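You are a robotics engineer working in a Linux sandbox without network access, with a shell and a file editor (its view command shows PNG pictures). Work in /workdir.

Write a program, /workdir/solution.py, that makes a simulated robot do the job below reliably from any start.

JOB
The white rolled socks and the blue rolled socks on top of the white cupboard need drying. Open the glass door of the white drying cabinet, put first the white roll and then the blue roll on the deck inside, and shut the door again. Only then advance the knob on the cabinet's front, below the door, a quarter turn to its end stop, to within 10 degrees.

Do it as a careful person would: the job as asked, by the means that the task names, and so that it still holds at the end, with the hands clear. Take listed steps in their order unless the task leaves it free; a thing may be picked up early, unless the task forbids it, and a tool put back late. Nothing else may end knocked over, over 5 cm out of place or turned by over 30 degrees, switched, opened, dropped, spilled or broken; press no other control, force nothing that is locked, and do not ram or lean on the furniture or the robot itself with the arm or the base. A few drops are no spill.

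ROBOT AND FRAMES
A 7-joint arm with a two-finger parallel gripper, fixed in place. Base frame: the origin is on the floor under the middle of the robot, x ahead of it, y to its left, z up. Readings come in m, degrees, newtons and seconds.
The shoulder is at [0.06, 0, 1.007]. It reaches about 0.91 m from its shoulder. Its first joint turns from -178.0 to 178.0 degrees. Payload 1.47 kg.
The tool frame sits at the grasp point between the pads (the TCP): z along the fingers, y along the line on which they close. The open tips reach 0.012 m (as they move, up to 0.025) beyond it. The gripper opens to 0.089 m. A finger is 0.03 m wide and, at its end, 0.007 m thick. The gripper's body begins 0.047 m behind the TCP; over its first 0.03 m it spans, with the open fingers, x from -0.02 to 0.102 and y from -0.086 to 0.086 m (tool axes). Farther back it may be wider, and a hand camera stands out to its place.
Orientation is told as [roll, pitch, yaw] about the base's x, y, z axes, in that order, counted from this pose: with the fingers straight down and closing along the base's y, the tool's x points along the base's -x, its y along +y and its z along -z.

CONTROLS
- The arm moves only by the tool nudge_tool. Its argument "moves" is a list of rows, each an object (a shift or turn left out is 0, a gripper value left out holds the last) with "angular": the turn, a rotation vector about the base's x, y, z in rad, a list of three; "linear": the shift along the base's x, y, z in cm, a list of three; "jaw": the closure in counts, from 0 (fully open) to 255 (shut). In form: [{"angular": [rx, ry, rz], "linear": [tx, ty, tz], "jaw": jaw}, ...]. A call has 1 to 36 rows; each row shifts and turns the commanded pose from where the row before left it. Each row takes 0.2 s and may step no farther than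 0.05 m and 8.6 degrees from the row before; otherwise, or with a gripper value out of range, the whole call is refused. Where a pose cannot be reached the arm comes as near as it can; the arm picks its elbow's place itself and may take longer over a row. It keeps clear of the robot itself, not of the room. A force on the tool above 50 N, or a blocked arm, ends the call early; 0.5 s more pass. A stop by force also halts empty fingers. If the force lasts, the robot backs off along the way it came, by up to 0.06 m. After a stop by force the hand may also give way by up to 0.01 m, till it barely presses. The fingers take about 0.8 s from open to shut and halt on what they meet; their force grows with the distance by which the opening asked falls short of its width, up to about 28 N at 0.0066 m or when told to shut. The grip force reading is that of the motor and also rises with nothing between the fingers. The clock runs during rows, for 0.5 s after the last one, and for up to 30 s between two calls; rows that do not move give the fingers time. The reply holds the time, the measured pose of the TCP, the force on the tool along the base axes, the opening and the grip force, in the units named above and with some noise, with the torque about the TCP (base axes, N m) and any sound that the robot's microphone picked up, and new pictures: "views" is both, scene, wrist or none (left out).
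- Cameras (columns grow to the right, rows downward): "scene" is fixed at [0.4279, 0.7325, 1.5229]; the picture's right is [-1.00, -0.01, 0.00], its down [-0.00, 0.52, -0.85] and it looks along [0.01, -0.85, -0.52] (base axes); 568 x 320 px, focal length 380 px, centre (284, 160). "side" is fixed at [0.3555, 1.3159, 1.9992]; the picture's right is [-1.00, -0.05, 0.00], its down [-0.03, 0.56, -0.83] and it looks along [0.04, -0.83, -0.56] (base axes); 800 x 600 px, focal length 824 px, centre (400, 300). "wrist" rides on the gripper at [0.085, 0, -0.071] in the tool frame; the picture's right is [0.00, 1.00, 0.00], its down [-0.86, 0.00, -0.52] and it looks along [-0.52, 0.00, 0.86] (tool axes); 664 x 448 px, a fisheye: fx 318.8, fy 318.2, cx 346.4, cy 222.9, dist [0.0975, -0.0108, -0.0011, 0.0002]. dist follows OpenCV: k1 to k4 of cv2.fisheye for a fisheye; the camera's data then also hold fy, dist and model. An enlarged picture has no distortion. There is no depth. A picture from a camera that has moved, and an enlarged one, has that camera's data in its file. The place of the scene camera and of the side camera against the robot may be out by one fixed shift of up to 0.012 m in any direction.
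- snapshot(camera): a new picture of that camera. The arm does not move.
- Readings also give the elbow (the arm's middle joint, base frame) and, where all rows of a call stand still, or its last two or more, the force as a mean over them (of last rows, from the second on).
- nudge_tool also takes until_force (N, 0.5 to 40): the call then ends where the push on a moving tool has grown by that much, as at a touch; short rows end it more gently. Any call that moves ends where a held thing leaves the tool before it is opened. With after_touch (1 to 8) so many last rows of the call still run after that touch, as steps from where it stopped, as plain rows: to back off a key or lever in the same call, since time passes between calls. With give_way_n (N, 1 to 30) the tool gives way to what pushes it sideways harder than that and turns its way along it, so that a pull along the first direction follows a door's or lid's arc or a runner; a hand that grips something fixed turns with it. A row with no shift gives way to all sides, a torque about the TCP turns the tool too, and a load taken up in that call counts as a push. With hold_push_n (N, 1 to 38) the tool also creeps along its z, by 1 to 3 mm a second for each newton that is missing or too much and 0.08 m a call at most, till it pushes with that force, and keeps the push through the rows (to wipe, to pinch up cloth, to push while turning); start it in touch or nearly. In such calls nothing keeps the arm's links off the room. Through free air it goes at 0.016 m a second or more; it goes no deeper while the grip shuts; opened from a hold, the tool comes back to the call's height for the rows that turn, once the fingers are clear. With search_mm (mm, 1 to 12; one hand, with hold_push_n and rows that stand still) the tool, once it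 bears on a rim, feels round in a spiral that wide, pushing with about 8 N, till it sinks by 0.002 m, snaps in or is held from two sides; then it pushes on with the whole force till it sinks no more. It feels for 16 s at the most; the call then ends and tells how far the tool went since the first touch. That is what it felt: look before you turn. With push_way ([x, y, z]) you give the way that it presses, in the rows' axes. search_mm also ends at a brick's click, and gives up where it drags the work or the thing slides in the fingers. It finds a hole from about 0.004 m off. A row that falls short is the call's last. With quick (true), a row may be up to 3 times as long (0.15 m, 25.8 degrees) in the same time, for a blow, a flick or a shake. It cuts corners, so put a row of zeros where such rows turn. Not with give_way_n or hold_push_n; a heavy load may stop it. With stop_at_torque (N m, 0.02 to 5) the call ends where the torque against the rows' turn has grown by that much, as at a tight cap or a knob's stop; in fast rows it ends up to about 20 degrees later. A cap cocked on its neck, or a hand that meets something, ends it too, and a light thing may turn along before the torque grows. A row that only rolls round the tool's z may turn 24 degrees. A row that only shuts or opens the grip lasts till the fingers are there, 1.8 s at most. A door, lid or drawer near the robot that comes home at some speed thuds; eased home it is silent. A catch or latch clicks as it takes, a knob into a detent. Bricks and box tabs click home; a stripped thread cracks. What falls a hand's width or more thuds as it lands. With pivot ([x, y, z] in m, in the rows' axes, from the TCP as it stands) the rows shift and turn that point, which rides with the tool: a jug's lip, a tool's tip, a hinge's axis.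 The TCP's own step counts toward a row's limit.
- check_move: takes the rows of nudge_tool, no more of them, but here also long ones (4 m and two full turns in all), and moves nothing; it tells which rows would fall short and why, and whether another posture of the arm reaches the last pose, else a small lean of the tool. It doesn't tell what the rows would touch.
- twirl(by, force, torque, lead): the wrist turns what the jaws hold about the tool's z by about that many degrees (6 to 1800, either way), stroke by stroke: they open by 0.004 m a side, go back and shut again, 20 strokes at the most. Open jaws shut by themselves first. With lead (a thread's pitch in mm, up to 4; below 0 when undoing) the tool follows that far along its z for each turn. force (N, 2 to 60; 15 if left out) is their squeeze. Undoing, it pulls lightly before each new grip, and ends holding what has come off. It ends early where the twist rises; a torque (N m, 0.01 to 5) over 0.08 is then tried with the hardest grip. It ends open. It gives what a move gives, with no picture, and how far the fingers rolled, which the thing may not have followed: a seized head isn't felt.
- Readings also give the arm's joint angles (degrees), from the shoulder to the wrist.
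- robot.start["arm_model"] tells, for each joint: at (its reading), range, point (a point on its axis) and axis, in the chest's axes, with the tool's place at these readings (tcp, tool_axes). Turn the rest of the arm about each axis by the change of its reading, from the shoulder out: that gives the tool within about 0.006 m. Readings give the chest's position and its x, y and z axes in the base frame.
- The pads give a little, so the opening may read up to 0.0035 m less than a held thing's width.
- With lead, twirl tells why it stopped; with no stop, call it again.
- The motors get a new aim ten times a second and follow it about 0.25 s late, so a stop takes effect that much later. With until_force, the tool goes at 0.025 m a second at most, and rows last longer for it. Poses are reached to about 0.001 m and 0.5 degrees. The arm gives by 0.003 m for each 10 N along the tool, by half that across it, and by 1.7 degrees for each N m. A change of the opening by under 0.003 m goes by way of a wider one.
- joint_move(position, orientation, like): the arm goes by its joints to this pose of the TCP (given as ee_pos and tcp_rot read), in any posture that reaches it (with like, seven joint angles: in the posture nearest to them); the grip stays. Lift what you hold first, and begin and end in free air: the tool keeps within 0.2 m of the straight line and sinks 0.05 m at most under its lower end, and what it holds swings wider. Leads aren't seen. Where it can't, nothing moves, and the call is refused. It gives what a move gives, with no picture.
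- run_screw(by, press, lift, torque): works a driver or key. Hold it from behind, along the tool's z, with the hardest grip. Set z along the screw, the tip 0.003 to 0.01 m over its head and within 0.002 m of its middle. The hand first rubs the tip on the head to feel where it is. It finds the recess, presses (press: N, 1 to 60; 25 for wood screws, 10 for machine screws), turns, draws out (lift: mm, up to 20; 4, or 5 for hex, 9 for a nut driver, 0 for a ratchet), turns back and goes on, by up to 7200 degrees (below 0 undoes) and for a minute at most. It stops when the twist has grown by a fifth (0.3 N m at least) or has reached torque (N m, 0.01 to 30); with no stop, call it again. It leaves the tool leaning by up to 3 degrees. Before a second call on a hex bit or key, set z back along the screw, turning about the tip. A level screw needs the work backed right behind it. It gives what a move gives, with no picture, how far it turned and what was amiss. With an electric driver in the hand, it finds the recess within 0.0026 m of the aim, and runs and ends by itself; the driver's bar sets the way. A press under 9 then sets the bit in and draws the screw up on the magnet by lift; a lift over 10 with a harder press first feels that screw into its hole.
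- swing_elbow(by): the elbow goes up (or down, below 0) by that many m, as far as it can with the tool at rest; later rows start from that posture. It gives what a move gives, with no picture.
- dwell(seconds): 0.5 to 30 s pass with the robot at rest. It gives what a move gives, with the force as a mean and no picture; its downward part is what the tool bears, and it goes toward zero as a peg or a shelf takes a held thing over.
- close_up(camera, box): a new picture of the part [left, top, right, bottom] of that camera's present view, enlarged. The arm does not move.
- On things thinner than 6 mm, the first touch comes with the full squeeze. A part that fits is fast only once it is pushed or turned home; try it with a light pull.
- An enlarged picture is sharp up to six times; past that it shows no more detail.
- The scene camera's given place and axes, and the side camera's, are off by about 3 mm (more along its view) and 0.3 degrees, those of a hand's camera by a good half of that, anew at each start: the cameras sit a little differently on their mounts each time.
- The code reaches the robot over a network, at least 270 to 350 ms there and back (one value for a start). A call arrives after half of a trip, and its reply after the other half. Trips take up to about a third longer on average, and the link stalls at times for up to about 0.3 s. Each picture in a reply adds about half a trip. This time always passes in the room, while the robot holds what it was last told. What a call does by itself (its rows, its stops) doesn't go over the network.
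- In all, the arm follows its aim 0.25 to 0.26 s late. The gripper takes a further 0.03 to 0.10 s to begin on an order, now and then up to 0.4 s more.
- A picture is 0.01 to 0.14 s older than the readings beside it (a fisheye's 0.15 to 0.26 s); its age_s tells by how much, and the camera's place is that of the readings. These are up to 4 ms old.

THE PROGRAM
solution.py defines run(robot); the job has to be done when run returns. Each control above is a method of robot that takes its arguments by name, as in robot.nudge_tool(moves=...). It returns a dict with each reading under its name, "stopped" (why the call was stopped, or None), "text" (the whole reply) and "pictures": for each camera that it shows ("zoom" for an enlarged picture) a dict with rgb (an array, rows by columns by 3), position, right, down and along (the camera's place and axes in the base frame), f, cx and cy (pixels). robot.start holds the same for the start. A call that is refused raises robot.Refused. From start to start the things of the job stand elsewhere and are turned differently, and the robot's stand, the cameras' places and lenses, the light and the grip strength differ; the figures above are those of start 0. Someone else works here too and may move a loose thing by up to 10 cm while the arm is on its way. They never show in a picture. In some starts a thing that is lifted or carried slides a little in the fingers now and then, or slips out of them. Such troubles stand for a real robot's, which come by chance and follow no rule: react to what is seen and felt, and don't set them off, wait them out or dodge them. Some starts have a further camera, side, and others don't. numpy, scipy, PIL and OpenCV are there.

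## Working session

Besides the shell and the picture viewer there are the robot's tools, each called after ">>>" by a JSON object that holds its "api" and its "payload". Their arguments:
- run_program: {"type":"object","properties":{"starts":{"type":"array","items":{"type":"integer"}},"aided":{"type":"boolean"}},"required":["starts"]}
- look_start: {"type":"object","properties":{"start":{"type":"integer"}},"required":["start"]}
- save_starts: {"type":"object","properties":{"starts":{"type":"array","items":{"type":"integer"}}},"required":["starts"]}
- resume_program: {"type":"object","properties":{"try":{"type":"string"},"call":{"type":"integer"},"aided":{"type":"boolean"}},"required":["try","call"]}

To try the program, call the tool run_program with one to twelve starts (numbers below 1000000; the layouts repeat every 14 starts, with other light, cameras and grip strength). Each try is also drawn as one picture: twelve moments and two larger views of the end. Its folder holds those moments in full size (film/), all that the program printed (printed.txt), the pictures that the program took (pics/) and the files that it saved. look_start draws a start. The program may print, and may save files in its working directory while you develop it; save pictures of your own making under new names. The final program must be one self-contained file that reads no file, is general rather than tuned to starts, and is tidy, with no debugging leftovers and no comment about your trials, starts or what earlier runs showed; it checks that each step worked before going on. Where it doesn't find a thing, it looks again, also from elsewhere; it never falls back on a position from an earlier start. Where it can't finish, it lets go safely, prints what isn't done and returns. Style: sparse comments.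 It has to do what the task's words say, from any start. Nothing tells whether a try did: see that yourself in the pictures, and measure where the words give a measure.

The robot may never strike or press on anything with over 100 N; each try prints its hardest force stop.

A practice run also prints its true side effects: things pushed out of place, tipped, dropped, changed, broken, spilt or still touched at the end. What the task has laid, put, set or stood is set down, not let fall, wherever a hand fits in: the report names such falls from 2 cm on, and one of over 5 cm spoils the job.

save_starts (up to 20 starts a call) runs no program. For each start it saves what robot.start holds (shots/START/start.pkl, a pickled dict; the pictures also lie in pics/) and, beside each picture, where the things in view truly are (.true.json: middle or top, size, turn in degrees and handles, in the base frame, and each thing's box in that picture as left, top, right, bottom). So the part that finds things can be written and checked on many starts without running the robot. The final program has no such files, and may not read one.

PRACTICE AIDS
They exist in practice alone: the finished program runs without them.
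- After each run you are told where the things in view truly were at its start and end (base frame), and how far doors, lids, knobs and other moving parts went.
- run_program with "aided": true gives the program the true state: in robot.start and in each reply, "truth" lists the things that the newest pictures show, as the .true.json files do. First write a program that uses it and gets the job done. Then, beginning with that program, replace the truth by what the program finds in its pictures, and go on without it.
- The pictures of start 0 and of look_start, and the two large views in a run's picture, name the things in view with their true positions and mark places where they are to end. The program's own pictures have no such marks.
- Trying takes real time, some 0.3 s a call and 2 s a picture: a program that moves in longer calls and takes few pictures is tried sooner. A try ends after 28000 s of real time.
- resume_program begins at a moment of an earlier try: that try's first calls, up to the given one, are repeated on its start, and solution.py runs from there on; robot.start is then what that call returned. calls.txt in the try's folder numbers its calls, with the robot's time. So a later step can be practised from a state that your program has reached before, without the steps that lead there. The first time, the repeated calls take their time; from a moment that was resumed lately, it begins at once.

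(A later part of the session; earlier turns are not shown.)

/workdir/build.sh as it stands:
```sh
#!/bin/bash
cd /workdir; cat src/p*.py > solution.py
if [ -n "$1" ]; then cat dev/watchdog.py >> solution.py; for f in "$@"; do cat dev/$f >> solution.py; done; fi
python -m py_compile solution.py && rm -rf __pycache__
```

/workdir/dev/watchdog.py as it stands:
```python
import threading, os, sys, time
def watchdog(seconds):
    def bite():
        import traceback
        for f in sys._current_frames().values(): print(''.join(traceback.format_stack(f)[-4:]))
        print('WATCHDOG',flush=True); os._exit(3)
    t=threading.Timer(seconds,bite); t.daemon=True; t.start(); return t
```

>>> {"api": "run_program", "payload": {"starts": [0,2,3,4,5,7,8,9,10,11,12,13], "aided": true}}

```text
start 0: the program ran to its end; ended at 393 s after 124 calls; force stops 0; side effects: none; picture: runs/008_start0/film.png
truly, at the start (base frame, m): shoe dryer door middle [0.601, -0.382, 0.985], turned to 0.0 degrees (shut 0.0, open 110.0); rolled socks middle [0.603, 0.128, 0.83], turned 43.0 degrees; rolled socks middle [0.657, -0.002, 0.83], turned -45.0 degrees; shoe dryer knob middle [0.586, -0.443, 0.829], turned to 0.0 degrees (shut 0.0, open 90.0); shoe drying cabinet middle [0.782, -0.37, 0.951], turned -90.0 degrees
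truly, at the end (base frame, m): shoe dryer door middle [0.601, -0.382, 0.985], turned to 0.0 degrees (shut 0.0, open 110.0); rolled socks middle [0.706, -0.448, 0.894], turned -22.0 degrees; rolled socks middle [0.704, -0.34, 0.894], turned -9.0 degrees; shoe dryer knob middle [0.586, -0.443, 0.829], turned to 90.0 degrees (shut 0.0, open 90.0)
truly, parts that move: shoe dryer door turns from 0 (shut) to 110 (open) degrees: 0 at the start, 0 to 106.3 on the way, 0 at the end; shoe dryer knob turns from 0 (shut) to 90 (open) degrees: 0 at the start, 0 to 90 on the way, 90 at the end; top right shoe care cupboard drawer slides from 0 (shut) to 348 (open) mm: 0 at the start, 0 to 0 on the way, 0 at the end; top left shoe care cupboard drawer slides from 0 (shut) to 348 (open) mm: 0 at the start, 0 to 0 on the way, 0 at the end; shoe dryer fan turns from 0 (shut) to 360 (open) degrees: -0 at the start, -0 to -0 on the way, -0 at the end; dampness needle turns from 0 (shut) to 64 (open) degrees: -0 at the start, -0 to -0 on the way, -0 at the end; shoe care cupboard door turns from 0 (shut) to 108 (open) degrees: 0 at the start, 0 to 0 on the way, 0 at the end
Both rolls are on the deck, the door is shut and the knob is at its end stop.

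start 2: the program ran to its end; ended at 372 s after 122 calls; force stops 0; side effects: none; picture: runs/008_start2/film.png
truly, at the start (base frame, m): shoe dryer door middle [0.695, 0.155, 0.985], turned to 0.0 degrees (shut 0.0, open 110.0); rolled socks middle [0.484, 0.391, 0.83], turned -24.0 degrees; shoe dryer top [0.812, 0.289, 0.864], turned -45.0 degrees; rolled socks middle [0.518, 0.543, 0.83], turned 130.0 degrees; shoe dryer knob middle [0.728, 0.101, 0.829], turned to 0.0 degrees (shut 0.0, open 90.0)
truly, at the end (base frame, m): shoe dryer door middle [0.695, 0.155, 0.985], turned to 0.0 degrees (shut 0.0, open 110.0); rolled socks middle [0.801, 0.182, 0.894], turned 28.0 degrees; rolled socks middle [0.724, 0.24, 0.895], turned -136.0 degrees; shoe dryer knob middle [0.728, 0.101, 0.829], turned to 90.0 degrees (shut 0.0, open 90.0)
truly, parts that move: shoe dryer door turns from 0 (shut) to 110 (open) degrees: 0 at the start, 0 to 105.9 on the way, 0 at the end; shoe dryer knob turns from 0 (shut) to 90 (open) degrees: 0 at the start, 0 to 90 on the way, 90 at the end; top right shoe care cupboard drawer slides from 0 (shut) to 348 (open) mm: 0 at the start, 0 to 0 on the way, 0 at the end; top left shoe care cupboard drawer slides from 0 (shut) to 348 (open) mm: 0 at the start, 0 to 0 on the way, 0 at the end; shoe care cupboard door turns from 0 (shut) to 108 (open) degrees: 0 at the start, 0 to 0 on the way, 0 at the end; shoe dryer fan turns from 0 (shut) to 360 (open) degrees: 0 at the start, 0 to 0 on the way, 0 at the end; dampness needle turns from 0 (shut) to 64 (open) degrees: -0 at the start, -0 to -0 on the way, -0 at the end
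Both rolls are on the deck, the door is shut and the knob is at its end stop.

start 3: the program ran to its end; ended at 399 s after 126 calls; force stops 0; side effects: none; picture: runs/008_start3/film.png
truly, at the start (base frame, m): shoe dryer door middle [0.651, -0.382, 0.985], turned to 0.0 degrees (shut 0.0, open 110.0); rolled socks middle [0.657, 0.101, 0.83], turned 77.0 degrees; rolled socks middle [0.654, -0.068, 0.83], turned 82.0 degrees; shoe dryer knob middle [0.636, -0.443, 0.829], turned to 0.0 degrees (shut 0.0, open 90.0)
truly, at the end (base frame, m): shoe dryer door middle [0.651, -0.382, 0.985], turned to 0.0 degrees (shut 0.0, open 110.0); rolled socks middle [0.769, -0.439, 0.894], turned 162.0 degrees; rolled socks middle [0.746, -0.343, 0.894], turned 165.0 degrees; shoe dryer knob middle [0.636, -0.443, 0.829], turned to 90.0 degrees (shut 0.0, open 90.0)
truly, parts that move: shoe dryer door turns from 0 (shut) to 110 (open) degrees: 0 at the start, 0 to 106.2 on the way, 0 at the end; shoe dryer knob turns from 0 (shut) to 90 (open) degrees: 0 at the start, 0 to 90 on the way, 90 at the end; top right shoe care cupboard drawer slides from 0 (shut) to 348 (open) mm: 0 at the start, 0 to 0 on the way, 0 at the end; top left shoe care cupboard drawer slides from 0 (shut) to 348 (open) mm: 0 at the start, 0 to 0 on the way, 0 at the end; shoe dryer fan turns from 0 (shut) to 360 (open) degrees: -0 at the start, -0 to -0 on the way, 0 at the end; shoe care cupboard door turns from 0 (shut) to 108 (open) degrees: 0 at the start, 0 to 0 on the way, 0 at the end; dampness needle turns from 0 (shut) to 64 (open) degrees: -0 at the start, -0 to -0 on the way, -0 at the end
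Both rolls are on the deck, the door is shut and the knob is at its end stop.

start 4: the program ran to its end; ended at 436 s after 138 calls; force stops 0; side effects: none; picture: runs/008_start4/film.png
truly, at the start (base frame, m): shoe dryer door middle [0.582, 0.501, 0.985], turned to 0.0 degrees (shut 0.0, open 110.0); rolled socks middle [0.3, 0.501, 0.83], turned -22.0 degrees; shoe dryer top [0.57, 0.678, 0.864], turned 0.0 degrees; rolled socks middle [0.324, 0.655, 0.83], turned -127.0 degrees; shoe dryer knob middle [0.643, 0.486, 0.829], turned to 0.0 degrees (shut 0.0, open 90.0)
truly, at the end (base frame, m): shoe dryer door middle [0.582, 0.501, 0.985], turned to 0.0 degrees (shut 0.0, open 110.0); rolled socks middle [0.642, 0.606, 0.894], turned 69.0 degrees; shoe dryer top [0.57, 0.678, 0.864], turned 0.0 degrees; rolled socks middle [0.519, 0.601, 0.894], turned -74.0 degrees; shoe dryer knob middle [0.643, 0.486, 0.829], turned to 90.0 degrees (shut 0.0, open 90.0)
truly, parts that move: shoe dryer door turns from 0 (shut) to 110 (open) degrees: 0 at the start, 0 to 106.2 on the way, 0 at the end; shoe dryer knob turns from 0 (shut) to 90 (open) degrees: 0 at the start, 0 to 90 on the way, 90 at the end; top right shoe care cupboard drawer slides from 0 (shut) to 348 (open) mm: 0 at the start, 0 to 0 on the way, 0 at the end; shoe care cupboard door turns from 0 (shut) to 108 (open) degrees: 0 at the start, 0 to 0 on the way, 0 at the end; shoe dryer fan turns from 0 (shut) to 360 (open) degrees: -0 at the start, -0 to -0 on the way, 0 at the end; top left shoe care cupboard drawer slides from 0 (shut) to 348 (open) mm: 0 at the start, 0 to 0 on the way, 0 at the end; dampness needle turns from 0 (shut) to 64 (open) degrees: -0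 at the start, -0 to -0 on the way, -0 at the end
Both rolls are on the deck, the door is shut and the knob is at its end stop.

start 5: the program ran to its end; ended at 378 s after 124 calls; force stops 0; side effects: none; picture: runs/008_start5/film.png
truly, at the start (base frame, m): shoe dryer door middle [0.601, -0.382, 0.985], turned to 0.0 degrees (shut 0.0, open 110.0); rolled socks middle [0.697, -0.133, 0.83], turned -1.0 degrees; rolled socks middle [0.613, 0.036, 0.83], turned -98.0 degrees; shoe dryer knob middle [0.586, -0.443, 0.829], turned to 0.0 degrees (shut 0.0, open 90.0)
truly, at the end (base frame, m): shoe dryer door middle [0.601, -0.382, 0.985], turned to 0.0 degrees (shut 0.0, open 110.0); rolled socks middle [0.688, -0.43, 0.894], turned 5.0 degrees; rolled socks middle [0.683, -0.331, 0.894], turned 0.0 degrees; shoe dryer knob middle [0.586, -0.443, 0.829], turned to 90.0 degrees (shut 0.0, open 90.0)
truly, parts that move: shoe dryer door turns from 0 (shut) to 110 (open) degrees: 0 at the start, 0 to 107.4 on the way, 0 at the end; shoe dryer knob turns from 0 (shut) to 90 (open) degrees: 0 at the start, 0 to 90 on the way, 90 at the end; top right shoe care cupboard drawer slides from 0 (shut) to 348 (open) mm: 0 at the start, 0 to 0 on the way, 0 at the end; top left shoe care cupboard drawer slides from 0 (shut) to 348 (open) mm: 0 at the start, 0 to 0 on the way, 0 at the end; shoe dryer fan turns from 0 (shut) to 360 (open) degrees: 0 at the start, 0 to 0 on the way, 0 at the end; shoe care cupboard door turns from 0 (shut) to 108 (open) degrees: 0 at the start, 0 to 0 on the way, 0 at the end; dampness needle turns from 0 (shut) to 64 (open) degrees: -0 at the start, -0 to -0 on the way, -0 at the end
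Both rolls are on the deck, the door is shut and the knob is at its end stop.

start 7: the program ran to its end; ended at 383 s after 128 calls; force stops 0; side effects: none; picture: runs/008_start7/film.png
truly, at the start (base frame, m): shoe dryer door middle [0.532, 0.451, 0.985], turned to 0.0 degrees (shut 0.0, open 110.0); rolled socks middle [0.122, 0.611, 0.83], turned 87.0 degrees; shoe dryer top [0.52, 0.628, 0.864], turned 0.0 degrees; rolled socks middle [0.019, 0.555, 0.83], turned -10.0 degrees; shoe dryer knob middle [0.593, 0.436, 0.829], turned to 0.0 degrees (shut 0.0, open 90.0)
truly, at the end (base frame, m): shoe dryer door middle [0.532, 0.451, 0.985], turned to 0.0 degrees (shut 0.0, open 110.0); rolled socks middle [0.573, 0.564, 0.894], turned 81.0 degrees; shoe dryer top [0.52, 0.628, 0.864], turned 0.0 degrees; rolled socks middle [0.472, 0.548, 0.894], turned -73.0 degrees; shoe dryer knob middle [0.593, 0.436, 0.829], turned to 90.0 degrees (shut 0.0, open 90.0)
truly, parts that move: shoe dryer door turns from 0 (shut) to 110 (open) degrees: 0 at the start, 0 to 105.6 on the way, 0 at the end; shoe dryer knob turns from 0 (shut) to 90 (open) degrees: 0 at the start, 0 to 90 on the way, 90 at the end; top right shoe care cupboard drawer slides from 0 (shut) to 348 (open) mm: 0 at the start, 0 to 0 on the way, 0 at the end; top left shoe care cupboard drawer slides from 0 (shut) to 348 (open) mm: 0 at the start, 0 to 0 on the way, 0 at the end; shoe dryer fan turns from 0 (shut) to 360 (open) degrees: -0 at the start, -0 to -0 on the way, -0 at the end; dampness needle turns from 0 (shut) to 64 (open) degrees: -0 at the start, -0 to -0 on the way, -0 at the end
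Both rolls are on the deck, the door is shut and the knob is at its end stop.

start 8: the program ran to its end; ended at 406 s after 139 calls; force stops 0; side effects: none; picture: runs/008_start8/film.png
truly, at the start (base frame, m): shoe dryer door middle [0.651, -0.432, 0.985], turned to 0.0 degrees (shut 0.0, open 110.0); rolled socks middle [0.799, -0.141, 0.83], turned 161.0 degrees; shoe dryer top [0.828, -0.42, 0.864], turned -90.0 degrees; rolled socks middle [0.679, -0.012, 0.83], turned -161.0 degrees; shoe dryer knob middle [0.636, -0.493, 0.829], turned to 0.0 degrees (shut 0.0, open 90.0)
truly, at the end (base frame, m): shoe dryer door middle [0.651, -0.432, 0.985], turned to 0.0 degrees (shut 0.0, open 110.0); rolled socks middle [0.752, -0.489, 0.894], turned 159.0 degrees; shoe dryer top [0.828, -0.42, 0.864], turned -90.0 degrees; rolled socks middle [0.742, -0.352, 0.894], turned -153.0 degrees; shoe dryer knob middle [0.636, -0.493, 0.829], turned to 90.0 degrees (shut 0.0, open 90.0)
truly, parts that move: shoe dryer door turns from 0 (shut) to 110 (open) degrees: 0 at the start, 0 to 107.6 on the way, 0 at the end; shoe dryer knob turns from 0 (shut) to 90 (open) degrees: 0 at the start, 0 to 90 on the way, 90 at the end; top right shoe care cupboard drawer slides from 0 (shut) to 348 (open) mm: 0 at the start, 0 to 0 on the way, 0 at the end; shoe dryer fan turns from 0 (shut) to 360 (open) degrees: -0 at the start, -0 to 22399.1 on the way, 22399.1 at the end; shoe care cupboard door turns from 0 (shut) to 108 (open) degrees: 0 at the start, 0 to 0 on the way, 0 at the end; dampness needle turns from 0 (shut) to 64 (open) degrees: -0 at the start, -0 to -0 on the way, -0 at the end; top left shoe care cupboard drawer slides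 from 0 (shut) to 348 (open) mm: 0 at the start, 0 to 0 on the way, 0 at the end
Both rolls are on the deck, the door is shut and the knob is at its end stop.

start 9: the program ran to its end; ended at 352 s after 119 calls; force stops 0; side effects: none; picture: runs/008_start9/film.png
truly, at the start (base frame, m): shoe dryer door middle [0.836, 0.225, 0.985], turned to 0.0 degrees (shut 0.0, open 110.0); rolled socks middle [0.59, 0.547, 0.83], turned -82.0 degrees; rolled socks middle [0.732, 0.623, 0.83], turned -138.0 degrees; shoe dryer knob middle [0.869, 0.172, 0.829], turned to 0.0 degrees (shut 0.0, open 90.0)
truly, at the end (base frame, m): shoe dryer door middle [0.836, 0.225, 0.985], turned to 0.0 degrees (shut 0.0, open 110.0); rolled socks middle [0.908, 0.285, 0.895], turned -156.0 degrees; shoe dryer top [0.953, 0.36, 0.864], turned -45.0 degrees; rolled socks middle [0.819, 0.36, 0.894], turned -101.0 degrees; shoe dryer knob middle [0.869, 0.172, 0.829], turned to 90.0 degrees (shut 0.0, open 90.0)
truly, parts that move: shoe dryer door turns from 0 (shut) to 110 (open) degrees: 0 at the start, 0 to 106.1 on the way, 0 at the end; shoe dryer knob turns from 0 (shut) to 90 (open) degrees: 0 at the start, 0 to 90 on the way, 90 at the end; top right shoe care cupboard drawer slides from 0 (shut) to 348 (open) mm: 0 at the start, 0 to 0 on the way, 0 at the end; top left shoe care cupboard drawer slides from 0 (shut) to 348 (open) mm: 0 at the start, 0 to 0 on the way, 0 at the end; shoe care cupboard door turns from 0 (shut) to 108 (open) degrees: 0 at the start, 0 to 0 on the way, 0 at the end; shoe dryer fan turns from 0 (shut) to 360 (open) degrees: -0 at the start, -0 to -0 on the way, -0 at the end; dampness needle turns from 0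 (shut) to 64 (open) degrees: -0 at the start, -0 to -0 on the way, -0 at the end
Both rolls are on the deck, the door is shut and the knob is at its end stop.

start 10: the program ran to its end; ended at 385 s after 125 calls; force stops 0; side effects: none; picture: runs/008_start10/film.png
truly, at the start (base frame, m): shoe dryer door middle [0.836, 0.225, 0.985], turned to 0.0 degrees (shut 0.0, open 110.0); rolled socks middle [0.498, 0.567, 0.83], turned -75.0 degrees; rolled socks middle [0.716, 0.635, 0.83], turned 79.0 degrees; shoe dryer knob middle [0.869, 0.172, 0.829], turned to 0.0 degrees (shut 0.0, open 90.0)
truly, at the end (base frame, m): shoe dryer door middle [0.836, 0.225, 0.985], turned to 0.0 degrees (shut 0.0, open 110.0); rolled socks middle [0.915, 0.282, 0.894], turned -139.0 degrees; shoe dryer top [0.953, 0.36, 0.864], turned -45.0 degrees; rolled socks middle [0.817, 0.359, 0.894], turned 94.0 degrees; shoe dryer knob middle [0.869, 0.172, 0.829], turned to 90.0 degrees (shut 0.0, open 90.0)
truly, parts that move: shoe dryer door turns from 0 (shut) to 110 (open) degrees: 0 at the start, 0 to 107.1 on the way, 0 at the end; shoe dryer knob turns from 0 (shut) to 90 (open) degrees: 0 at the start, 0 to 90 on the way, 90 at the end; top right shoe care cupboard drawer slides from 0 (shut) to 348 (open) mm: 0 at the start, 0 to 0 on the way, 0 at the end; top left shoe care cupboard drawer slides from 0 (shut) to 348 (open) mm: 0 at the start, 0 to 0 on the way, 0 at the end; shoe care cupboard door turns from 0 (shut) to 108 (open) degrees: 0 at the start, 0 to 0 on the way, 0 at the end; shoe dryer fan turns from 0 (shut) to 360 (open) degrees: -0 at the start, -0 to -0 on the way, -0 at the end; dampness needle turns from 0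 (shut) to 64 (open) degrees: -0 at the start, -0 to -0 on the way, -0 at the end
Both rolls are on the deck, the door is shut and the knob is at its end stop.

start 11: the program ran to its end; ended at 509 s after 159 calls; force stops 0; side effects: shoe dryer was pushed out of place; picture: runs/008_start11/film.png
truly, at the start (base frame, m): shoe dryer door middle [0.601, -0.432, 0.985], turned to 0.0 degrees (shut 0.0, open 110.0); rolled socks middle [0.629, 0.091, 0.83], turned 3.0 degrees; shoe dryer top [0.778, -0.42, 0.864], turned -90.0 degrees; rolled socks middle [0.628, -0.07, 0.83], turned -26.0 degrees; shoe dryer knob middle [0.586, -0.493, 0.829], turned to 0.0 degrees (shut 0.0, open 90.0)
truly, at the end (base frame, m): shoe dryer door middle [0.259, -0.228, 0.956], turned to 110.0 degrees (shut 0.0, open 110.0); rolled socks middle [0.611, -0.434, 0.893], turned -3.0 degrees; shoe dryer top [0.671, -0.35, 0.864], turned -74.0 degrees; rolled socks middle [0.578, -0.325, 0.887], turned 29.0 degrees; shoe dryer knob middle [0.509, -0.475, 0.824], turned to 0.0 degrees (shut 0.0, open 90.0); shoe drying cabinet middle [0.67, -0.346, 0.951], turned -74.0 degrees
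truly, parts that move: shoe dryer door turns from 0 (shut) to 110 (open) degrees: 0 at the start, 0 to 110 on the way, 110 at the end; shoe dryer knob turns from 0 (shut) to 90 (open) degrees: 0 at the start, 0 to 0 on the way, 0 at the end; top right shoe care cupboard drawer slides from 0 (shut) to 348 (open) mm: 0 at the start, 0 to 0 on the way, 0 at the end; top left shoe care cupboard drawer slides from 0 (shut) to 348 (open) mm: 0 at the start, 0 to 0 on the way, 0 at the end; shoe dryer fan turns from 0 (shut) to 360 (open) degrees: 0 at the start, 0 to 0 on the way, 0 at the end; shoe care cupboard door turns from 0 (shut) to 108 (open) degrees: 0 at the start, 0 to 0 on the way, 0 at the end
Stopped: the door does not follow the hand. Not done: shut the door; turn the knob.

start 12: the program ran to its end; ended at 383 s after 124 calls; force stops 0; side effects: none; picture: runs/008_start12/film.png
truly, at the start (base frame, m): shoe dryer door middle [0.695, -0.128, 0.985], turned to 0.0 degrees (shut 0.0, open 110.0); rolled socks middle [0.439, 0.234, 0.83], turned 11.0 degrees; shoe dryer top [0.812, 0.006, 0.864], turned -45.0 degrees; rolled socks middle [0.629, 0.147, 0.83], turned 50.0 degrees; shoe dryer knob middle [0.728, -0.181, 0.829], turned to 0.0 degrees (shut 0.0, open 90.0); brown polish lid middle [0.243, 0.344, 0.819], turned -45.0 degrees; brown shoe polish tin middle [0.243, 0.344, 0.81], turned -45.0 degrees
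truly, at the end (base frame, m): shoe dryer door middle [0.695, -0.128, 0.985], turned to 0.0 degrees (shut 0.0, open 110.0); rolled socks middle [0.797, -0.1, 0.894], turned 46.0 degrees; shoe dryer top [0.812, 0.006, 0.864], turned -45.0 degrees; rolled socks middle [0.727, -0.032, 0.894], turned 87.0 degrees; shoe dryer knob middle [0.728, -0.181, 0.829], turned to 90.0 degrees (shut 0.0, open 90.0); nail brush middle [0.283, 0.453, 0.817], turned -51.0 degrees; brown polish lid middle [0.243, 0.344, 0.819], turned -45.0 degrees; neutral polish lid middle [0.184, 0.414, 0.819], turned -45.0 degrees; brown shoe polish tin middle [0.243, 0.344, 0.81], turned -45.0 degrees; rinsing bowl middle [0.481, 0.481, 0.853], turned -45.0 degrees; neutral shoe polish tin middle [0.184, 0.414, 0.81], turned -45.0 degrees; measuring jug middle [0.339, 0.651, 0.872], turned 155.0 degrees; sponge middle [0.198, 0.552, 0.816]; black polish lid middle [0.113, 0.474, 0.819], turned -45.0 degrees; black shoe polish tin middle [0.113, 0.474, 0.81], turned -45.0 degrees
truly, parts that move: shoe dryer door turns from 0 (shut) to 110 (open) degrees: 0 at the start, 0 to 106.3 on the way, 0 at the end; shoe dryer knob turns from 0 (shut) to 90 (open) degrees: 0 at the start, 0 to 90 on the way, 90 at the end; top right shoe care cupboard drawer slides from 0 (shut) to 348 (open) mm: 0 at the start, 0 to 0 on the way, 0 at the end; top left shoe care cupboard drawer slides from 0 (shut) to 348 (open) mm: 0 at the start, 0 to 0 on the way, 0 at the end; shoe care cupboard door turns from 0 (shut) to 108 (open) degrees: 0 at the start, 0 to 0 on the way, 0 at the end; shoe dryer fan turns from 0 (shut) to 360 (open) degrees: -0 at the start, -0 to -0 on the way, -0 at the end; dampness needle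 turns from 0 (shut) to 64 (open) degrees: -0 at the start, -0 to -0 on the way, -0 at the end
Both rolls are on the deck, the door is shut and the knob is at its end stop.

start 13: the program ran to its end; ended at 395 s after 128 calls; force stops 0; side effects: none; picture: runs/008_start13/film.png
truly, at the start (base frame, m): shoe dryer door middle [0.836, 0.225, 0.985], turned to 0.0 degrees (shut 0.0, open 110.0); rolled socks middle [0.565, 0.637, 0.83], turned 122.0 degrees; rolled socks middle [0.747, 0.612, 0.83], turned -120.0 degrees; shoe dryer knob middle [0.869, 0.172, 0.829], turned to 0.0 degrees (shut 0.0, open 90.0); brown polish lid middle [0.385, 0.697, 0.819], turned -45.0 degrees; brown shoe polish tin middle [0.385, 0.697, 0.81], turned -45.0 degrees
truly, at the end (base frame, m): shoe dryer door middle [0.836, 0.225, 0.985], turned to 0.0 degrees (shut 0.0, open 110.0); rolled socks middle [0.922, 0.261, 0.894], turned 51.0 degrees; shoe dryer top [0.953, 0.359, 0.864], turned -45.0 degrees; rolled socks middle [0.844, 0.335, 0.894], turned -110.0 degrees; shoe dryer knob middle [0.869, 0.172, 0.829], turned to 90.0 degrees (shut 0.0, open 90.0)
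truly, parts that move: shoe dryer door turns from 0 (shut) to 110 (open) degrees: 0 at the start, 0 to 106.1 on the way, 0 at the end; shoe dryer knob turns from 0 (shut) to 90 (open) degrees: 0 at the start, 0 to 90 on the way, 90 at the end; top right shoe care cupboard drawer slides from 0 (shut) to 348 (open) mm: 0 at the start, 0 to 0 on the way, 0 at the end; top left shoe care cupboard drawer slides from 0 (shut) to 348 (open) mm: 0 at the start, 0 to 0 on the way, 0 at the end; shoe dryer fan turns from 0 (shut) to 360 (open) degrees: -0 at the start, -0 to -0 on the way, -0 at the end; dampness needle turns from 0 (shut) to 64 (open) degrees: -0 at the start, -0 to -0 on the way, -0 at the end
Both rolls are on the deck, the door is shut and the knob is at its end stop.
```

```bash
cd /workdir && cut -c1-190 runs/008_start11/log.txt | sed -n '1,200p' | grep -v "jaws" | head -130
```

```text
find_cabinet @ 0
  . cabinet_guesses ((54.520 [ 0.597 -0.246  0.    -0.003]) (54.519 [ 0.597 -0.246  0.    -0.003]) (54.516 [ 0.597 -0.246  0.    -0.003]))
  -> travel looking = way q [-93  15  18 139 -72 -59  25]
  # 3 truth door 0.0 | roll [0.031 0.337 0.83 ] 3 | roll [0.03  0.176 0.83 ] -26 | knob 0.0
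  . cabinet_pose ([ 0.595 -0.253  0.     0.001] 60.164)
-> find_cabinet = None hinge err [-0.001  0.003  0.   ] yaw 0.06
prepare @ 3
  find_roll white @ 3
    -> travel looking = way q [-34 -19  24 137  33  30 -39]
    # 6 truth door 0.0 | roll [0.034 0.344 0.83 ] 3 | roll [0.033 0.183 0.83 ] -26 | knob 0.0
    . fit_roll ([0.034 0.341 0.83 ] 0.080 0.993 1.026)
    -> see_roll white = True [0.034 0.341 0.83 ] 5
  find_roll blue @ 7
    # 8 truth door 0.0 | roll [0.034 0.344 0.83 ] 3 | roll [0.033 0.183 0.83 ] -26 | knob 0.0
    . fit_roll ([0.031 0.179 0.83 ] -0.451 0.991 1.019)
    -> see_roll blue = True [0.031 0.179 0.83 ] -26
swing_door 1.850 @ 9
  -> travel swinging = way q [-64  29   4  83  55  48 -85]
  # 13 truth door 0.0 | roll [0.034 0.344 0.83 ] 3 | roll [0.033 0.183 0.83 ] -26 | knob 0.0
  . door_angle -0.2 26.0
  -> see_door = True 
  -> guide arr arr = True F [-1.802 -1.698 -0.1  ]
  # 23 truth door 59.8 | roll [0.034 0.344 0.83 ] 3 | roll [0.033 0.183 0.83 ] -26 | knob 0.0
  . door_angle 60.0 34.8
  -> see_door = True 
  -> travel swinging = way q [   0  -46  -41  136  -46   60 -140]
  # 27 truth door 59.8 | roll [0.034 0.344 0.83 ] 3 | roll [0.033 0.183 0.83 ] -26 | knob 0.0
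  . door_angle 61.3 27.4
  -> see_door = True 
  -> guide arr arr = True F [-5.598  2.406 -1.9  ]
  # 36 truth door 106.0 | roll [0.034 0.344 0.83 ] 3 | roll [0.033 0.183 0.83 ] -26 | knob 0.0
  . door_angle 106.5 25.4
  -> see_door = True 
stow white @ 36
  pick white ((18 40) 24) @ 36
    -> travel grasping m = way q [ 29  19 -16 156   7 -60   8]
    # 40 truth door 106.0 | roll [0.034 0.344 0.83 ] 3 | roll [0.033 0.183 0.83 ] -26 | knob 0.0 | drawer 0.0
    . fit_roll ([0.033 0.339 0.83 ] 0.049 0.993 1.026)
    -> see_roll white = True [0.033 0.339 0.83 ] 3
    # 43 truth door 106.0 | roll [0.034 0.344 0.83 ] 3 | roll [0.033 0.183 0.83 ] -26 | knob 0.0 | drawer 0.0
    . fit_roll ([0.031 0.34  0.83 ] 0.026 0.902 1.034)
    -> between_fingers white = True 
  # 46 truth door 106.0 | roll [0.038 0.339 0.89 ] 2 TOOL [ 0.001 -0.     0.02 ] [0.085, 0.07, 0.059] | roll [0.033 0.183 0.83 ] -26 | knob 0.0 | drawer 0.0
  -> pick = True load ([-0.002 -0.     0.013] [ 0.384 -0.     0.923])
  set_down white Job @ 46
    # 50 truth door 106.0 | roll [-0.022 -0.207  0.956] -17 TOOL [0.   0.   0.02] [0.085, 0.07, 0.059] | roll [0.033 0.183 0.83 ] -26 | knob 0.0 | drawer 0.0 | fan 0.0
    -> travel stowing m = way q [-76  41  19 106 -64 -44  30]
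    # 52 t 166.3 F 0.9 w 0.0427 stopped in row 6: the force on the tool changed by as much as was asked; the commanded pose now lies on the row's line, as far along as the tool got []
  -> set_down = True 
  find_roll white @ 55
    # 56 truth door 106.0 | roll [ 0.108 -0.237  0.894] -19 | roll [0.033 0.183 0.83 ] -26 | knob 0.0 | drawer 0.0 | fan 0.0
    . fit_roll ([ 0.106 -0.241  0.893] -0.317 0.979 1.026)
    -> see_roll white = True [ 0.106 -0.241  0.893] -18
stow blue @ 57
  pick blue ((18 40) 24) @ 57
    -> travel grasping m = way q [-12  29  37 137  65 -70 -31]
    # 62 truth door 106.0 | roll [ 0.108 -0.237  0.894] -19 | roll [0.033 0.183 0.83 ] -26 | knob 0.0 | drawer 0.0
    . fit_roll ([0.031 0.178 0.83 ] -0.439 0.964 1.023)
    -> see_roll blue = True [0.031 0.178 0.83 ] -25
    # 65 truth door 106.0 | roll [ 0.108 -0.237  0.894] -19 | roll [0.033 0.183 0.83 ] -26 | knob 0.0 | door 0.0 | drawer 0.0 | drawer 0.0
    . fit_roll ([0.031 0.18  0.83 ] -0.448 0.973 1.029)
    -> between_fingers blue = True 
  # 68 truth door 106.0 | roll [ 0.108 -0.237  0.894] -19 | roll [0.036 0.172 0.887] -28 TOOL [ 0.006 -0.002  0.029] [0.085, 0.07, 0.059] | knob 0.0 | drawer 0.0
  -> pick = True load ([ 0.003 -0.     0.023] [ 0.442 -0.     0.897])
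  set_down blue Job @ 68
    # 73 truth door 106.0 | roll [ 0.108 -0.237  0.894] -19 | roll [-0.023 -0.142  0.952] 9 TOOL [ 0.005 -0.001  0.028] [0.085, 0.07, 0.059] | knob 0.0 | drawer 0.0 | fan 0.0
    -> travel stowing m = way q [ -75   19   27  115   90   41 -128]
    # 75 t 245.2 F 0.5 w 0.0449 stopped in row 6: the force on the tool changed by as much as was asked; the commanded pose now lies on the row's line, as far along as the tool got []
  -> set_down = True 
  find_roll blue @ 78
    # 79 truth door 106.0 | roll [ 0.108 -0.237  0.894] -19 | roll [ 0.109 -0.129  0.894] 9 | knob 0.0 | drawer 0.0 | fan 0.0
    . fit_roll ([ 0.112 -0.134  0.893] 0.170 0.946 1.020)
    -> see_roll blue = True [ 0.112 -0.134  0.893] 10
swing_door 0 @ 80
  -> travel swinging = way q [-68 -43  40 126   6  93 -80]
  # 86 truth door 110.0 | roll [ 0.015 -0.181  0.893] -3 | roll [-0.017 -0.072  0.887] 29 | knob 0.0
  . door_angle 99.5 6.1
  -> see_door = True 
  # 91 truth door 110.0 | roll [ 0.015 -0.181  0.893] -3 | roll [-0.017 -0.072  0.887] 29 | knob 0.0
  . door_angle 99.5 6.1
  -> see_door = True 
  -> travel swinging = way q [-66 -41  39 126   4  93 -77]
  # 95 truth door 110.0 | roll [ 0.015 -0.181  0.893] -3 | roll [-0.017 -0.072  0.887] 29 | knob 0.0
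  . door_angle 39.0 6.0
  -> see_door = True 
  # 100 truth door 110.0 | roll [ 0.015 -0.181  0.893] -3 | roll [-0.017 -0.072  0.887] 29 | knob 0.0
  . door_angle 39.2 5.9
  -> see_door = True 
  -> travel swinging = way q [-63 -38  41 125  -1  93 -73]
  # 104 truth door 110.0 | roll [ 0.015 -0.181  0.893] -3 | roll [-0.017 -0.072  0.887] 29 | knob 0.0
  . door_angle 40.8 7.7
  -> see_door = True 
  # 109 truth door 110.0 | roll [ 0.015 -0.181  0.893] -3 | roll [-0.017 -0.072  0.887] 29 | knob 0.0
  . door_angle 41.0 7.3
  -> see_door = True 
  . follow broke off
  -> travel swinging = way q [-62 -33  42 122  -3  96 -64]
  # 116 truth door 110.0 | roll [ 0.015 -0.181  0.893] -3 | roll [-0.017 -0.072  0.887] 29 | knob 0.0
  . door_angle 44.8 6.5
  -> see_door = True 
  # 121 truth door 110.0 | roll [ 0.015 -0.181  0.893] -3 | roll [-0.017 -0.072  0.887] 29 | knob 0.0
  . door_angle 100.0 6.1
  -> see_door = True 
  -> travel swinging = way q [-62 -39  39 126   0  93 -74]
  # 125 truth door 110.0 | roll [ 0.015 -0.181  0.893] -3 | roll [-0.017 -0.072  0.887] 29 | knob 0.0
  . door_angle 39.5 6.4
  -> see_door = True 
  # 130 truth door 110.0 | roll [ 0.015 -0.181  0.893] -3 | roll [-0.017 -0.072  0.887] 29 | knob 0.0
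  . door_angle 40.0 6.8
  -> see_door = True 
  -> travel swinging = way q [-66 -37  42 124   0  94 -71]
  # 134 truth door 110.0 | roll [ 0.015 -0.181  0.893] -3 | roll [-0.017 -0.072  0.887] 29 | knob 0.0
  . door_angle 42.5 6.2
  -> see_door = True 
  # 139 truth door 110.0 | roll [ 0.015 -0.181  0.893] -3 | roll [-0.017 -0.072  0.887] 29 | knob 0.0
  . door_angle 42.2 6.6
  -> see_door = True 
  -> travel swinging = way q [-65 -38  43 125  -1  94 -73]
  # 143 truth door 110.0 | roll [ 0.015 -0.181  0.893] -3 | roll [-0.017 -0.072  0.887] 29 | knob 0.0
  . door_angle 41.0 6.6
  -> see_door = True 
  # 148 truth door 110.0 | roll [ 0.015 -0.181  0.893] -3 | roll [-0.017 -0.072  0.887] 29 | knob 0.0
  . door_angle 42.5 5.6
  -> see_door = True 
  -> travel swinging = way q [-64 -40  40 126   1  92 -77]
  # 152 truth door 110.0 | roll [ 0.015 -0.181  0.893] -3 | roll [-0.017 -0.072  0.887] 29 | knob 0.0
  . door_angle 39.5 7.2
  -> see_door = True 
  # 157 truth door 110.0 | roll [ 0.015 -0.181  0.893] -3 | roll [-0.017 -0.072  0.887] 29 | knob 0.0
  . door_angle 39.2 6.9
```

```bash
cd /workdir && for s in 8 0; do echo == $s; awk '/^swing_door 0/{f=1} f' runs/008_start$s/log.txt | cut -c1-170; done; ls runs/006_start8; grep -il fan runs/*/*.txt runs/*/*.json 2>/dev/null | head
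```

```text
== 8
swing_door 0 @ 77
  -> jaws 0.042 = 0.042 
  -> travel swinging = way q [ -2 -26   3 128 -26  89 -68]
  # 81 truth door 107.5 | roll [ 0.102 -0.237  0.894] -21 | roll [ 0.092 -0.1    0.894] 27 | knob 0.0
  . door_angle 107.8 19.7
  -> see_door = True 
  # 83 t 244.6 F 18.9 w 0.0097 None []
  -> jaws 0 = 0.010 
  # 84 t 247.2 F 14.7 w 0.0097 None []
  -> guide arr arr = True F [-4.3 -1.1 -0.1]
  -> jaws 0.042 = 0.042 
  # 90 truth door 61.2 | roll [ 0.102 -0.237  0.894] -21 | roll [ 0.092 -0.1    0.894] 27 | knob 0.0
  . door_angle 63.0 24.2
  -> see_door = False 
  -> jaws 0.042 = 0.042 
  -> travel swinging = way q [-39 -30  -3 141 -31  44  53]
  # 95 truth door 61.2 | roll [ 0.102 -0.237  0.894] -21 | roll [ 0.092 -0.1    0.894] 27 | knob 0.0
  . door_angle 59.3 16.9
  -> see_door = False 
  -> jaws 0.042 = 0.042 
  -> travel swinging = way q [-53 -30   6 146 -24  30  40]
  # 99 truth door 59.9 | roll [ 0.102 -0.237  0.894] -21 | roll [ 0.092 -0.1    0.894] 27 | knob 0.0
  . door_angle 58.8 17.1
  -> see_door = True 
  -> jaws 0 = 0.010 
  -> guide arr arr = True F [ 2.4 -4.7  0.9]
  # 106 t 313.5 F 3.4 w 0.0101 stopped in row 12: the force on the tool changed by as much as was asked; the commanded pose now lies on the row's line, as far along as th
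  -> jaws 0.042 = 0.043 
  # 109 truth door -0.0 | roll [ 0.102 -0.237  0.894] -21 | roll [ 0.092 -0.1    0.894] 27 | knob 0.0
  . door_angle 1.8 17.0
  -> see_door = True 
turn_knob @ 109
  -> jaws 0.040 = 0.040 
  -> travel turning m = way q [-109   88   72  112  -13  -20 -125]
  # 113 t 338.5 F 0.9 w 0.0401 stopped in row 25: the force on the tool changed by as much as was asked; the commanded pose now lies on the row's line, as far along as th
  -> jaws 0.040 = 0.040 
  # 116 truth door 0.0 | roll [ 0.102 -0.237  0.894] -21 | roll [ 0.092 -0.1    0.894] 27 | knob 0.0 | needle -0.0 | drawer 0.0
  -> see_knob = 0.002 
  -> jaws 0.040 = 0.040 
  -> travel turning m = way q [-108   88   71  112  -16  -20 -125]
  # 120 t 357.0 F 2.2 w 0.0401 stopped in row 25: the force on the tool changed by as much as was asked; the commanded pose now lies on the row's line, as far along as th
  -> jaws 0.040 = 0.040 
  # 123 truth door 0.0 | roll [ 0.102 -0.237  0.894] -21 | roll [ 0.092 -0.1    0.894] 27 | knob 0.0 | needle -0.0 | drawer 0.0
  -> see_knob = -0.014 
  -> jaws 0.040 = 0.040 
  -> travel turning m = way q [-107   86   69  112  -18  -21 -117]
  -> jaws 0 = 0.029 
  -> guide arr arr = True F [-3.5  1.6 -0.1]
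  -> jaws 0.040 = 0.040 
  # 136 truth door 0.0 | roll [ 0.102 -0.237  0.894] -21 | roll [ 0.092 -0.1    0.894] 27 | knob 90.0 | needle -0.0 | drawer 0.0
  -> see_knob = 1.575 
withdraw @ 137
  -> travel resting = way q [-84 -20  29  90  10 100   2]
real 677 robot 406.0
== 0
swing_door 0 @ 79
  -> jaws 0.042 = 0.043 
  -> travel swinging = way q [  3 -38   5 134 -20  95 -66]
  # 83 truth door 106.3 | roll [ 0.111 -0.248  0.894] -22 | roll [ 0.109 -0.14   0.894] -9 | knob 0.0
  . door_angle 105.8 29.8
  -> see_door = True 
  -> jaws 0 = 0.010 
  -> guide arr arr = True F [-1.101 -0.598  0.6  ]
  -> jaws 0.042 = 0.042 
  # 92 truth door 59.9 | roll [ 0.111 -0.248  0.894] -22 | roll [ 0.109 -0.14   0.894] -9 | knob 0.0
  . door_angle 60.0 29.9
  -> see_door = True 
  -> jaws 0.042 = 0.042 
  . follow broke off
  -> travel swinging = way q [-12 -57 -25 156 -59  54  64]
  # 97 truth door 59.9 | roll [ 0.111 -0.248  0.894] -22 | roll [ 0.109 -0.14   0.894] -9 | knob 0.0
  . door_angle 60.0 28.9
  -> see_door = True 
  -> jaws 0 = 0.010 
  -> guide arr arr = True F [ 3.996 -2.607  1.   ]
  # 104 t 329.4 F 0.7 w 0.0098 stopped in row 10: the force on the tool changed by as much as was asked; the commanded pose now lies on the row's line, as far along as th
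  -> jaws 0.042 = 0.043 
  # 107 truth door 0.0 | roll [ 0.111 -0.248  0.894] -22 | roll [ 0.109 -0.14   0.894] -9 | knob 0.0
  . door_angle 0.0 19.1
  -> see_door = True 
turn_knob @ 107
  -> jaws 0.040 = 0.040 
  -> travel turning m = way q [  75  -67 -132  122  -52  -38  -76]
  -> jaws 0 = 0.029 
  # 118 t 377.0 F 2.1 w 0.0289 stopped in row 6: the torque grew by the amount asked; the commanded pose is now the measured one []
  -> guide arr arr = False F [-1.099  0.802 -1.6  ]
  -> jaws 0.040 = 0.039 
  # 121 truth door 0.0 | roll [ 0.111 -0.248  0.894] -22 | roll [ 0.109 -0.14   0.894] -9 | knob 90.0 | needle -0.0 | drawer 0.0
  -> see_knob = 1.578 
withdraw @ 122
  -> travel resting = way q [ 44 -44  -2 103  -3  79   2]
real 738 robot 393.0
calls.txt
film
film.png
pics
printed.txt
solution.py
runs/008_start0/log.txt
runs/008_start10/log.txt
runs/008_start11/log.txt
runs/008_start12/log.txt
runs/008_start13/log.txt
runs/008_start2/log.txt
runs/008_start3/log.txt
runs/008_start4/log.txt
runs/008_start5/log.txt
runs/008_start7/log.txt
```

```bash
cd /workdir && sed -n '78,90p' runs/008_start11/calls.txt | cut -c1-420; ls runs/008_start11 runs/008_start11/film | tr '\n' ' '
```

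```text
78 251.8 s nudge_tool
79 252.2 s snapshot
80 253.0 s close_up
81 254.7 s nudge_tool
82 264.5 s nudge_tool
83 270.8 s nudge_tool
84 281.2 s nudge_tool
85 283.6 s nudge_tool
86 283.9 s snapshot
87 287.7 s nudge_tool
88 289.2 s nudge_tool
89 290.8 s nudge_tool
90 292.3 s nudge_tool
runs/008_start11: calls.txt film film.png log.txt pics printed.txt solution.py  runs/008_start11/film: 00_0s.png 01_32s.png 02_57s.png 03_87s.png 04_118s.png 05_145s.png 06_186s.png 07_224s.png 08_281s.png 09_365s.png 10_432s.png 11_509s.png 
```

View /workdir/runs/008_start11/film.png

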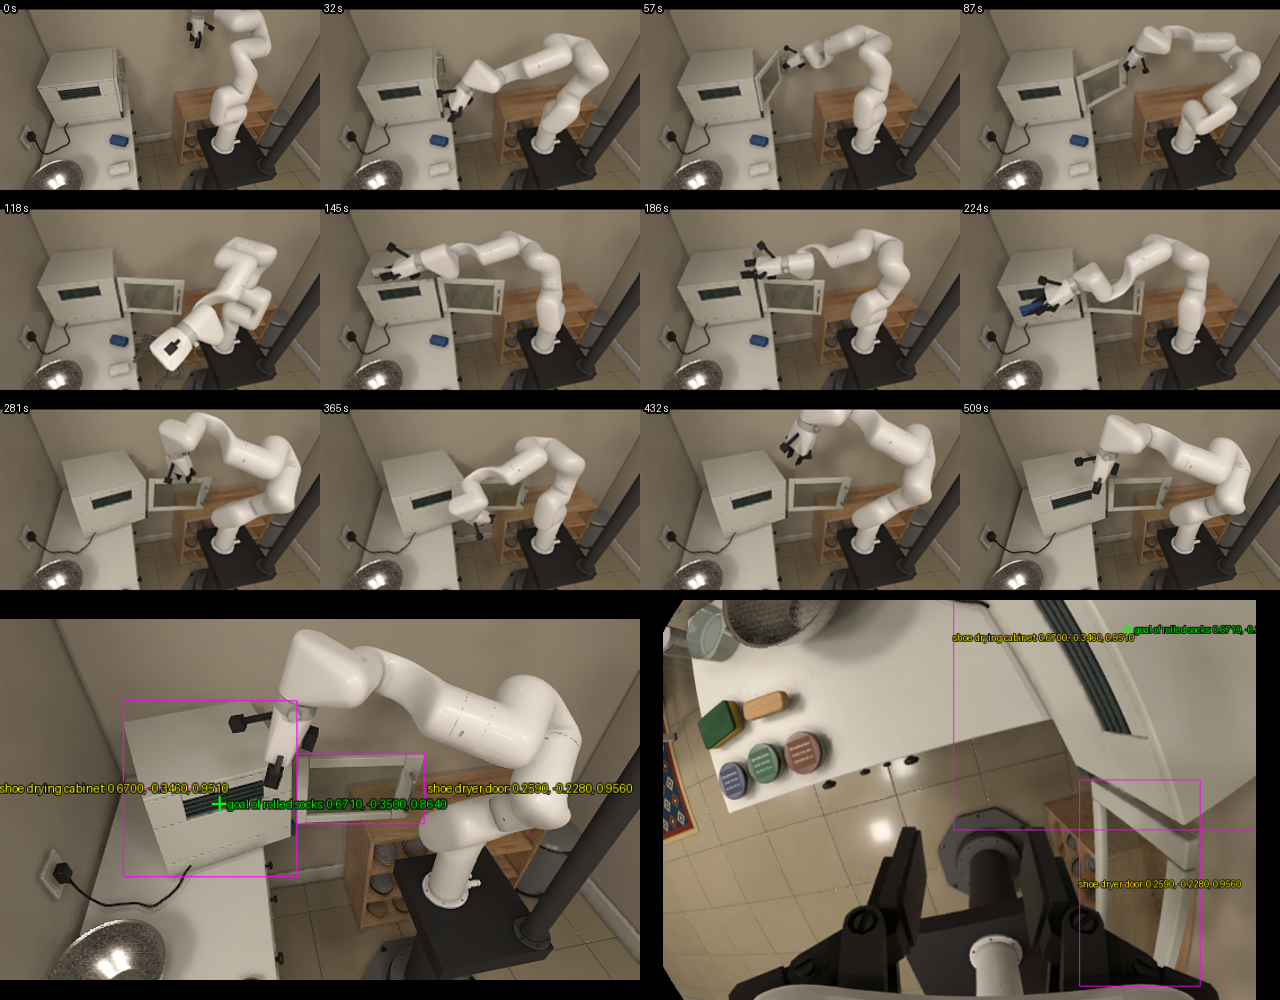

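```bash
cd /workdir && for s in 0 2 3 4 5 7 8 9 10 12 13; do echo "== $s: $(awk '/^swing_door 0/{f=1} f' runs/008_start$s/log.txt | grep -E 'stopped in|guide|truth|real' | sed -E 's/roll \[[^]]*\] -?[0-9]+ \| //g; s/; the commanded.*//; s/the force on the tool changed by as much as was asked/TOUCH/; s/the torque grew by the amount asked/TORQUE/; s/ +/ /g' | tail -7 | tr '\n' ';' | cut -c1-520)"; done
cat > dev/t_peek.py <<'EOF'

def run(robot):
    wd=watchdog(100); s=robot.start
    print(s['joint angles'],s['ee_pos'],s['tcp_rot'],s['force'],s['stopped'])
    for c in ('scene','wrist'): r=robot.snapshot(camera=c)
    r=robot.snapshot(camera='scene')
    print([(t['name'][5:],t.get('now'),t.get('centre')) for t in r['truth'] if 'dry' in t['name']]); wd.cancel()
EOF
./build.sh t_peek.py
```

```text
== 0:  -> guide arr arr = True F [ 3.996 -2.607 1. ]; # 104 t 329.4 F 0.7 w 0.0098 stopped in row 10: TOUCH; # 107 truth door 0.0 | knob 0.0; # 118 t 377.0 F 2.1 w 0.0289 stopped in row 6: TORQUE; -> guide arr arr = False F [-1.099 0.802 -1.6 ]; # 121 truth door 0.0 | knob 90.0 | needle -0.0 | drawer 0.0;real 738 robot 393.0;
== 2:  # 96 truth door 60.5 | knob 0.0; -> guide arr arr = True F [ 2.033 -5.734 -1.9 ]; # 103 t 317.3 F 2.1 w 0.01 stopped in row 9: TOUCH; # 106 truth door 0.0 | knob 0.0; -> guide arr arr = True F [-2.834 -1.688 -0.4 ]; # 119 truth door 0.0 | knob 90.0 | needle -0.0 | drawer 0.0;real 699 robot 372.0;
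== 3:  # 99 truth door 59.8 | knob 0.0; -> guide arr arr = True F [3.486 2.124 0.7 ]; # 106 t 334.5 F 4.7 w 0.01 stopped in row 7: TOUCH; # 109 truth door 0.0 | knob 0.0; -> guide arr arr = True F [-2.509 1.283 0.6 ]; # 123 truth door 0.0 | knob 90.0 | needle -0.0 | drawer 0.0;real 751 robot 399.0;
== 4:  -> guide arr arr = True F [ 2.081 -6.406 1.6 ]; # 117 t 356.8 F 4.1 w 0.0101 stopped in row 12: TOUCH; # 120 truth door 0.0 | knob 0.0; # 132 t 419.8 F 1.9 w 0.0285 stopped in row 6: TORQUE; -> guide arr arr = False F [ 0.796 -1.502 0.9 ]; # 135 truth door 0.0 | knob 90.0 | needle -0.0 | drawer 0.0;real 774 robot 435.8;
== 5:  -> guide arr arr = True F [ 1.722 -5.994 3. ]; # 104 t 314.3 F 1.5 w 0.0095 stopped in row 16: TOUCH; # 107 truth door 0.0 | knob 0.0; # 118 t 362.8 F 1.9 w 0.0292 stopped in row 6: TORQUE; -> guide arr arr = False F [ 0.405 -1.299 1.3 ]; # 121 truth door 0.0 | knob 90.0 | needle -0.0 | drawer 0.0;real 703 robot 378.3;
== 7:  # 99 truth door 59.5 | knob 0.0; -> guide arr arr = True F [ 1.2 -0.301 1.7 ]; # 106 t 302.9 F 1.0 w 0.0097 stopped in row 8: TOUCH; # 109 truth door 0.0 | knob 0.0; -> guide arr arr = True F [-0.997 3.001 0.4 ]; # 125 truth door 0.0 | knob 90.0 | needle -0.0 | drawer 0.0;real 719 robot 382.5;
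== 8:  # 113 t 338.5 F 0.9 w 0.0401 stopped in row 25: TOUCH; # 116 truth door 0.0 | knob 0.0 | needle -0.0 | drawer 0.0; # 120 t 357.0 F 2.2 w 0.0401 stopped in row 25: TOUCH; # 123 truth door 0.0 | knob 0.0 | needle -0.0 | drawer 0.0; -> guide arr arr = True F [-3.5 1.6 -0.1]; # 136 truth door 0.0 | knob 90.0 | needle -0.0 | drawer 0.0;real 677 robot 406.0;
== 9:  # 93 truth door 60.1 | knob 0.0; -> guide arr arr = True F [3.677 4.526 1.5 ]; # 100 t 296.1 F 2.4 w 0.0096 stopped in row 7: TOUCH; # 103 truth door 0.0 | knob 0.0; -> guide arr arr = True F [-3.112 5.091 1.1 ]; # 116 truth door 0.0 | knob 90.0 | needle -0.0 | drawer 0.0;real 625 robot 352.0;
== 10:  # 100 truth door 60.7 | knob 0.0; -> guide arr arr = True F [ 2.855 -2.229 -0.3 ]; # 107 t 333.4 F 2.6 w 0.0095 stopped in row 12: TOUCH; # 110 truth door 0.0 | knob 0.0; -> guide arr arr = True F [-3.608 0.17 1.6 ]; # 122 truth door 0.0 | knob 90.0 | needle -0.0 | drawer 0.0;real 735 robot 384.6;
== 12:  -> guide arr arr = True F [ 2.682 -3.54 0.3 ]; # 104 t 321.1 F 2.9 w 0.0098 stopped in row 11: TOUCH; # 107 truth door 0.0 | knob 0.0; # 118 t 366.2 F 2.6 w 0.0288 stopped in row 6: TORQUE; -> guide arr arr = False F [ 0.279 -2.546 0.6 ]; # 121 truth door 0.0 | knob 90.0 | needle -0.0 | drawer 0.0;real 668 robot 382.4;
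== 13:  # 103 truth door 60.0 | knob 0.0; -> guide arr arr = True F [ 2.561 -5.083 0.5 ]; # 110 t 342.3 F 2.8 w 0.0096 stopped in row 10: TOUCH; # 113 truth door 0.0 | knob 0.0; -> guide arr arr = True F [ 1.915 -1.903 2.4 ]; # 125 truth door 0.0 | knob 90.0 | needle -0.0 | drawer 0.0;real 735 robot 394.7;
```

>>> {"api": "resume_program", "payload": {"try": "008_start11", "call": 82, "aided": true}}

```text
start 11: the program ran to its end; ended at 266 s after 3 calls; force stops 0; side effects: none; picture: runs/009_start11/film.png
truly, at the start (base frame, m): shoe dryer door middle [0.601, -0.432, 0.985], turned to 0.0 degrees (shut 0.0, open 110.0); rolled socks middle [0.629, 0.091, 0.83], turned 3.0 degrees; shoe dryer top [0.778, -0.42, 0.864], turned -90.0 degrees; rolled socks middle [0.628, -0.07, 0.83], turned -26.0 degrees; shoe dryer knob middle [0.586, -0.493, 0.829], turned to 0.0 degrees (shut 0.0, open 90.0)
truly, at the end (base frame, m): shoe dryer door middle [0.417, -0.206, 0.985], turned to 106.0 degrees (shut 0.0, open 110.0); rolled socks middle [0.704, -0.49, 0.894], turned -19.0 degrees; rolled socks middle [0.705, -0.382, 0.894], turned 9.0 degrees; shoe dryer knob middle [0.586, -0.493, 0.829], turned to 0.0 degrees (shut 0.0, open 90.0); brown polish lid middle [0.615, 0.221, 0.819], turned -90.0 degrees; brown shoe polish tin middle [0.615, 0.221, 0.81], turned -90.0 degrees; neutral polish lid middle [0.623, 0.313, 0.819], turned -90.0 degrees
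truly, parts that move: shoe dryer door turns from 0 (shut) to 110 (open) degrees: 0 at the start, 0 to 106 on the way, 106 at the end; shoe dryer knob turns from 0 (shut) to 90 (open) degrees: 0 at the start, 0 to 0 on the way, 0 at the end; top right shoe care cupboard drawer slides from 0 (shut) to 348 (open) mm: 0 at the start, 0 to 0 on the way, 0 at the end; top left shoe care cupboard drawer slides from 0 (shut) to 348 (open) mm: 0 at the start, 0 to 0 on the way, 0 at the end; shoe care cupboard door turns from 0 (shut) to 108 (open) degrees: 0 at the start, 0 to 0 on the way, 0 at the end
[-71.7, -22.1, 51.0, 124.9, 28.2, 67.7, -79.4] [0.4835, -0.0719, 1.0056] [0.6, 9.8, -133.2] [0.1, 0.5, 1.0] None
[('dryer door', 106.0, [0.417, -0.206, 0.985]), ('dryer knob', 0.0, [0.586, -0.493, 0.829])]
```

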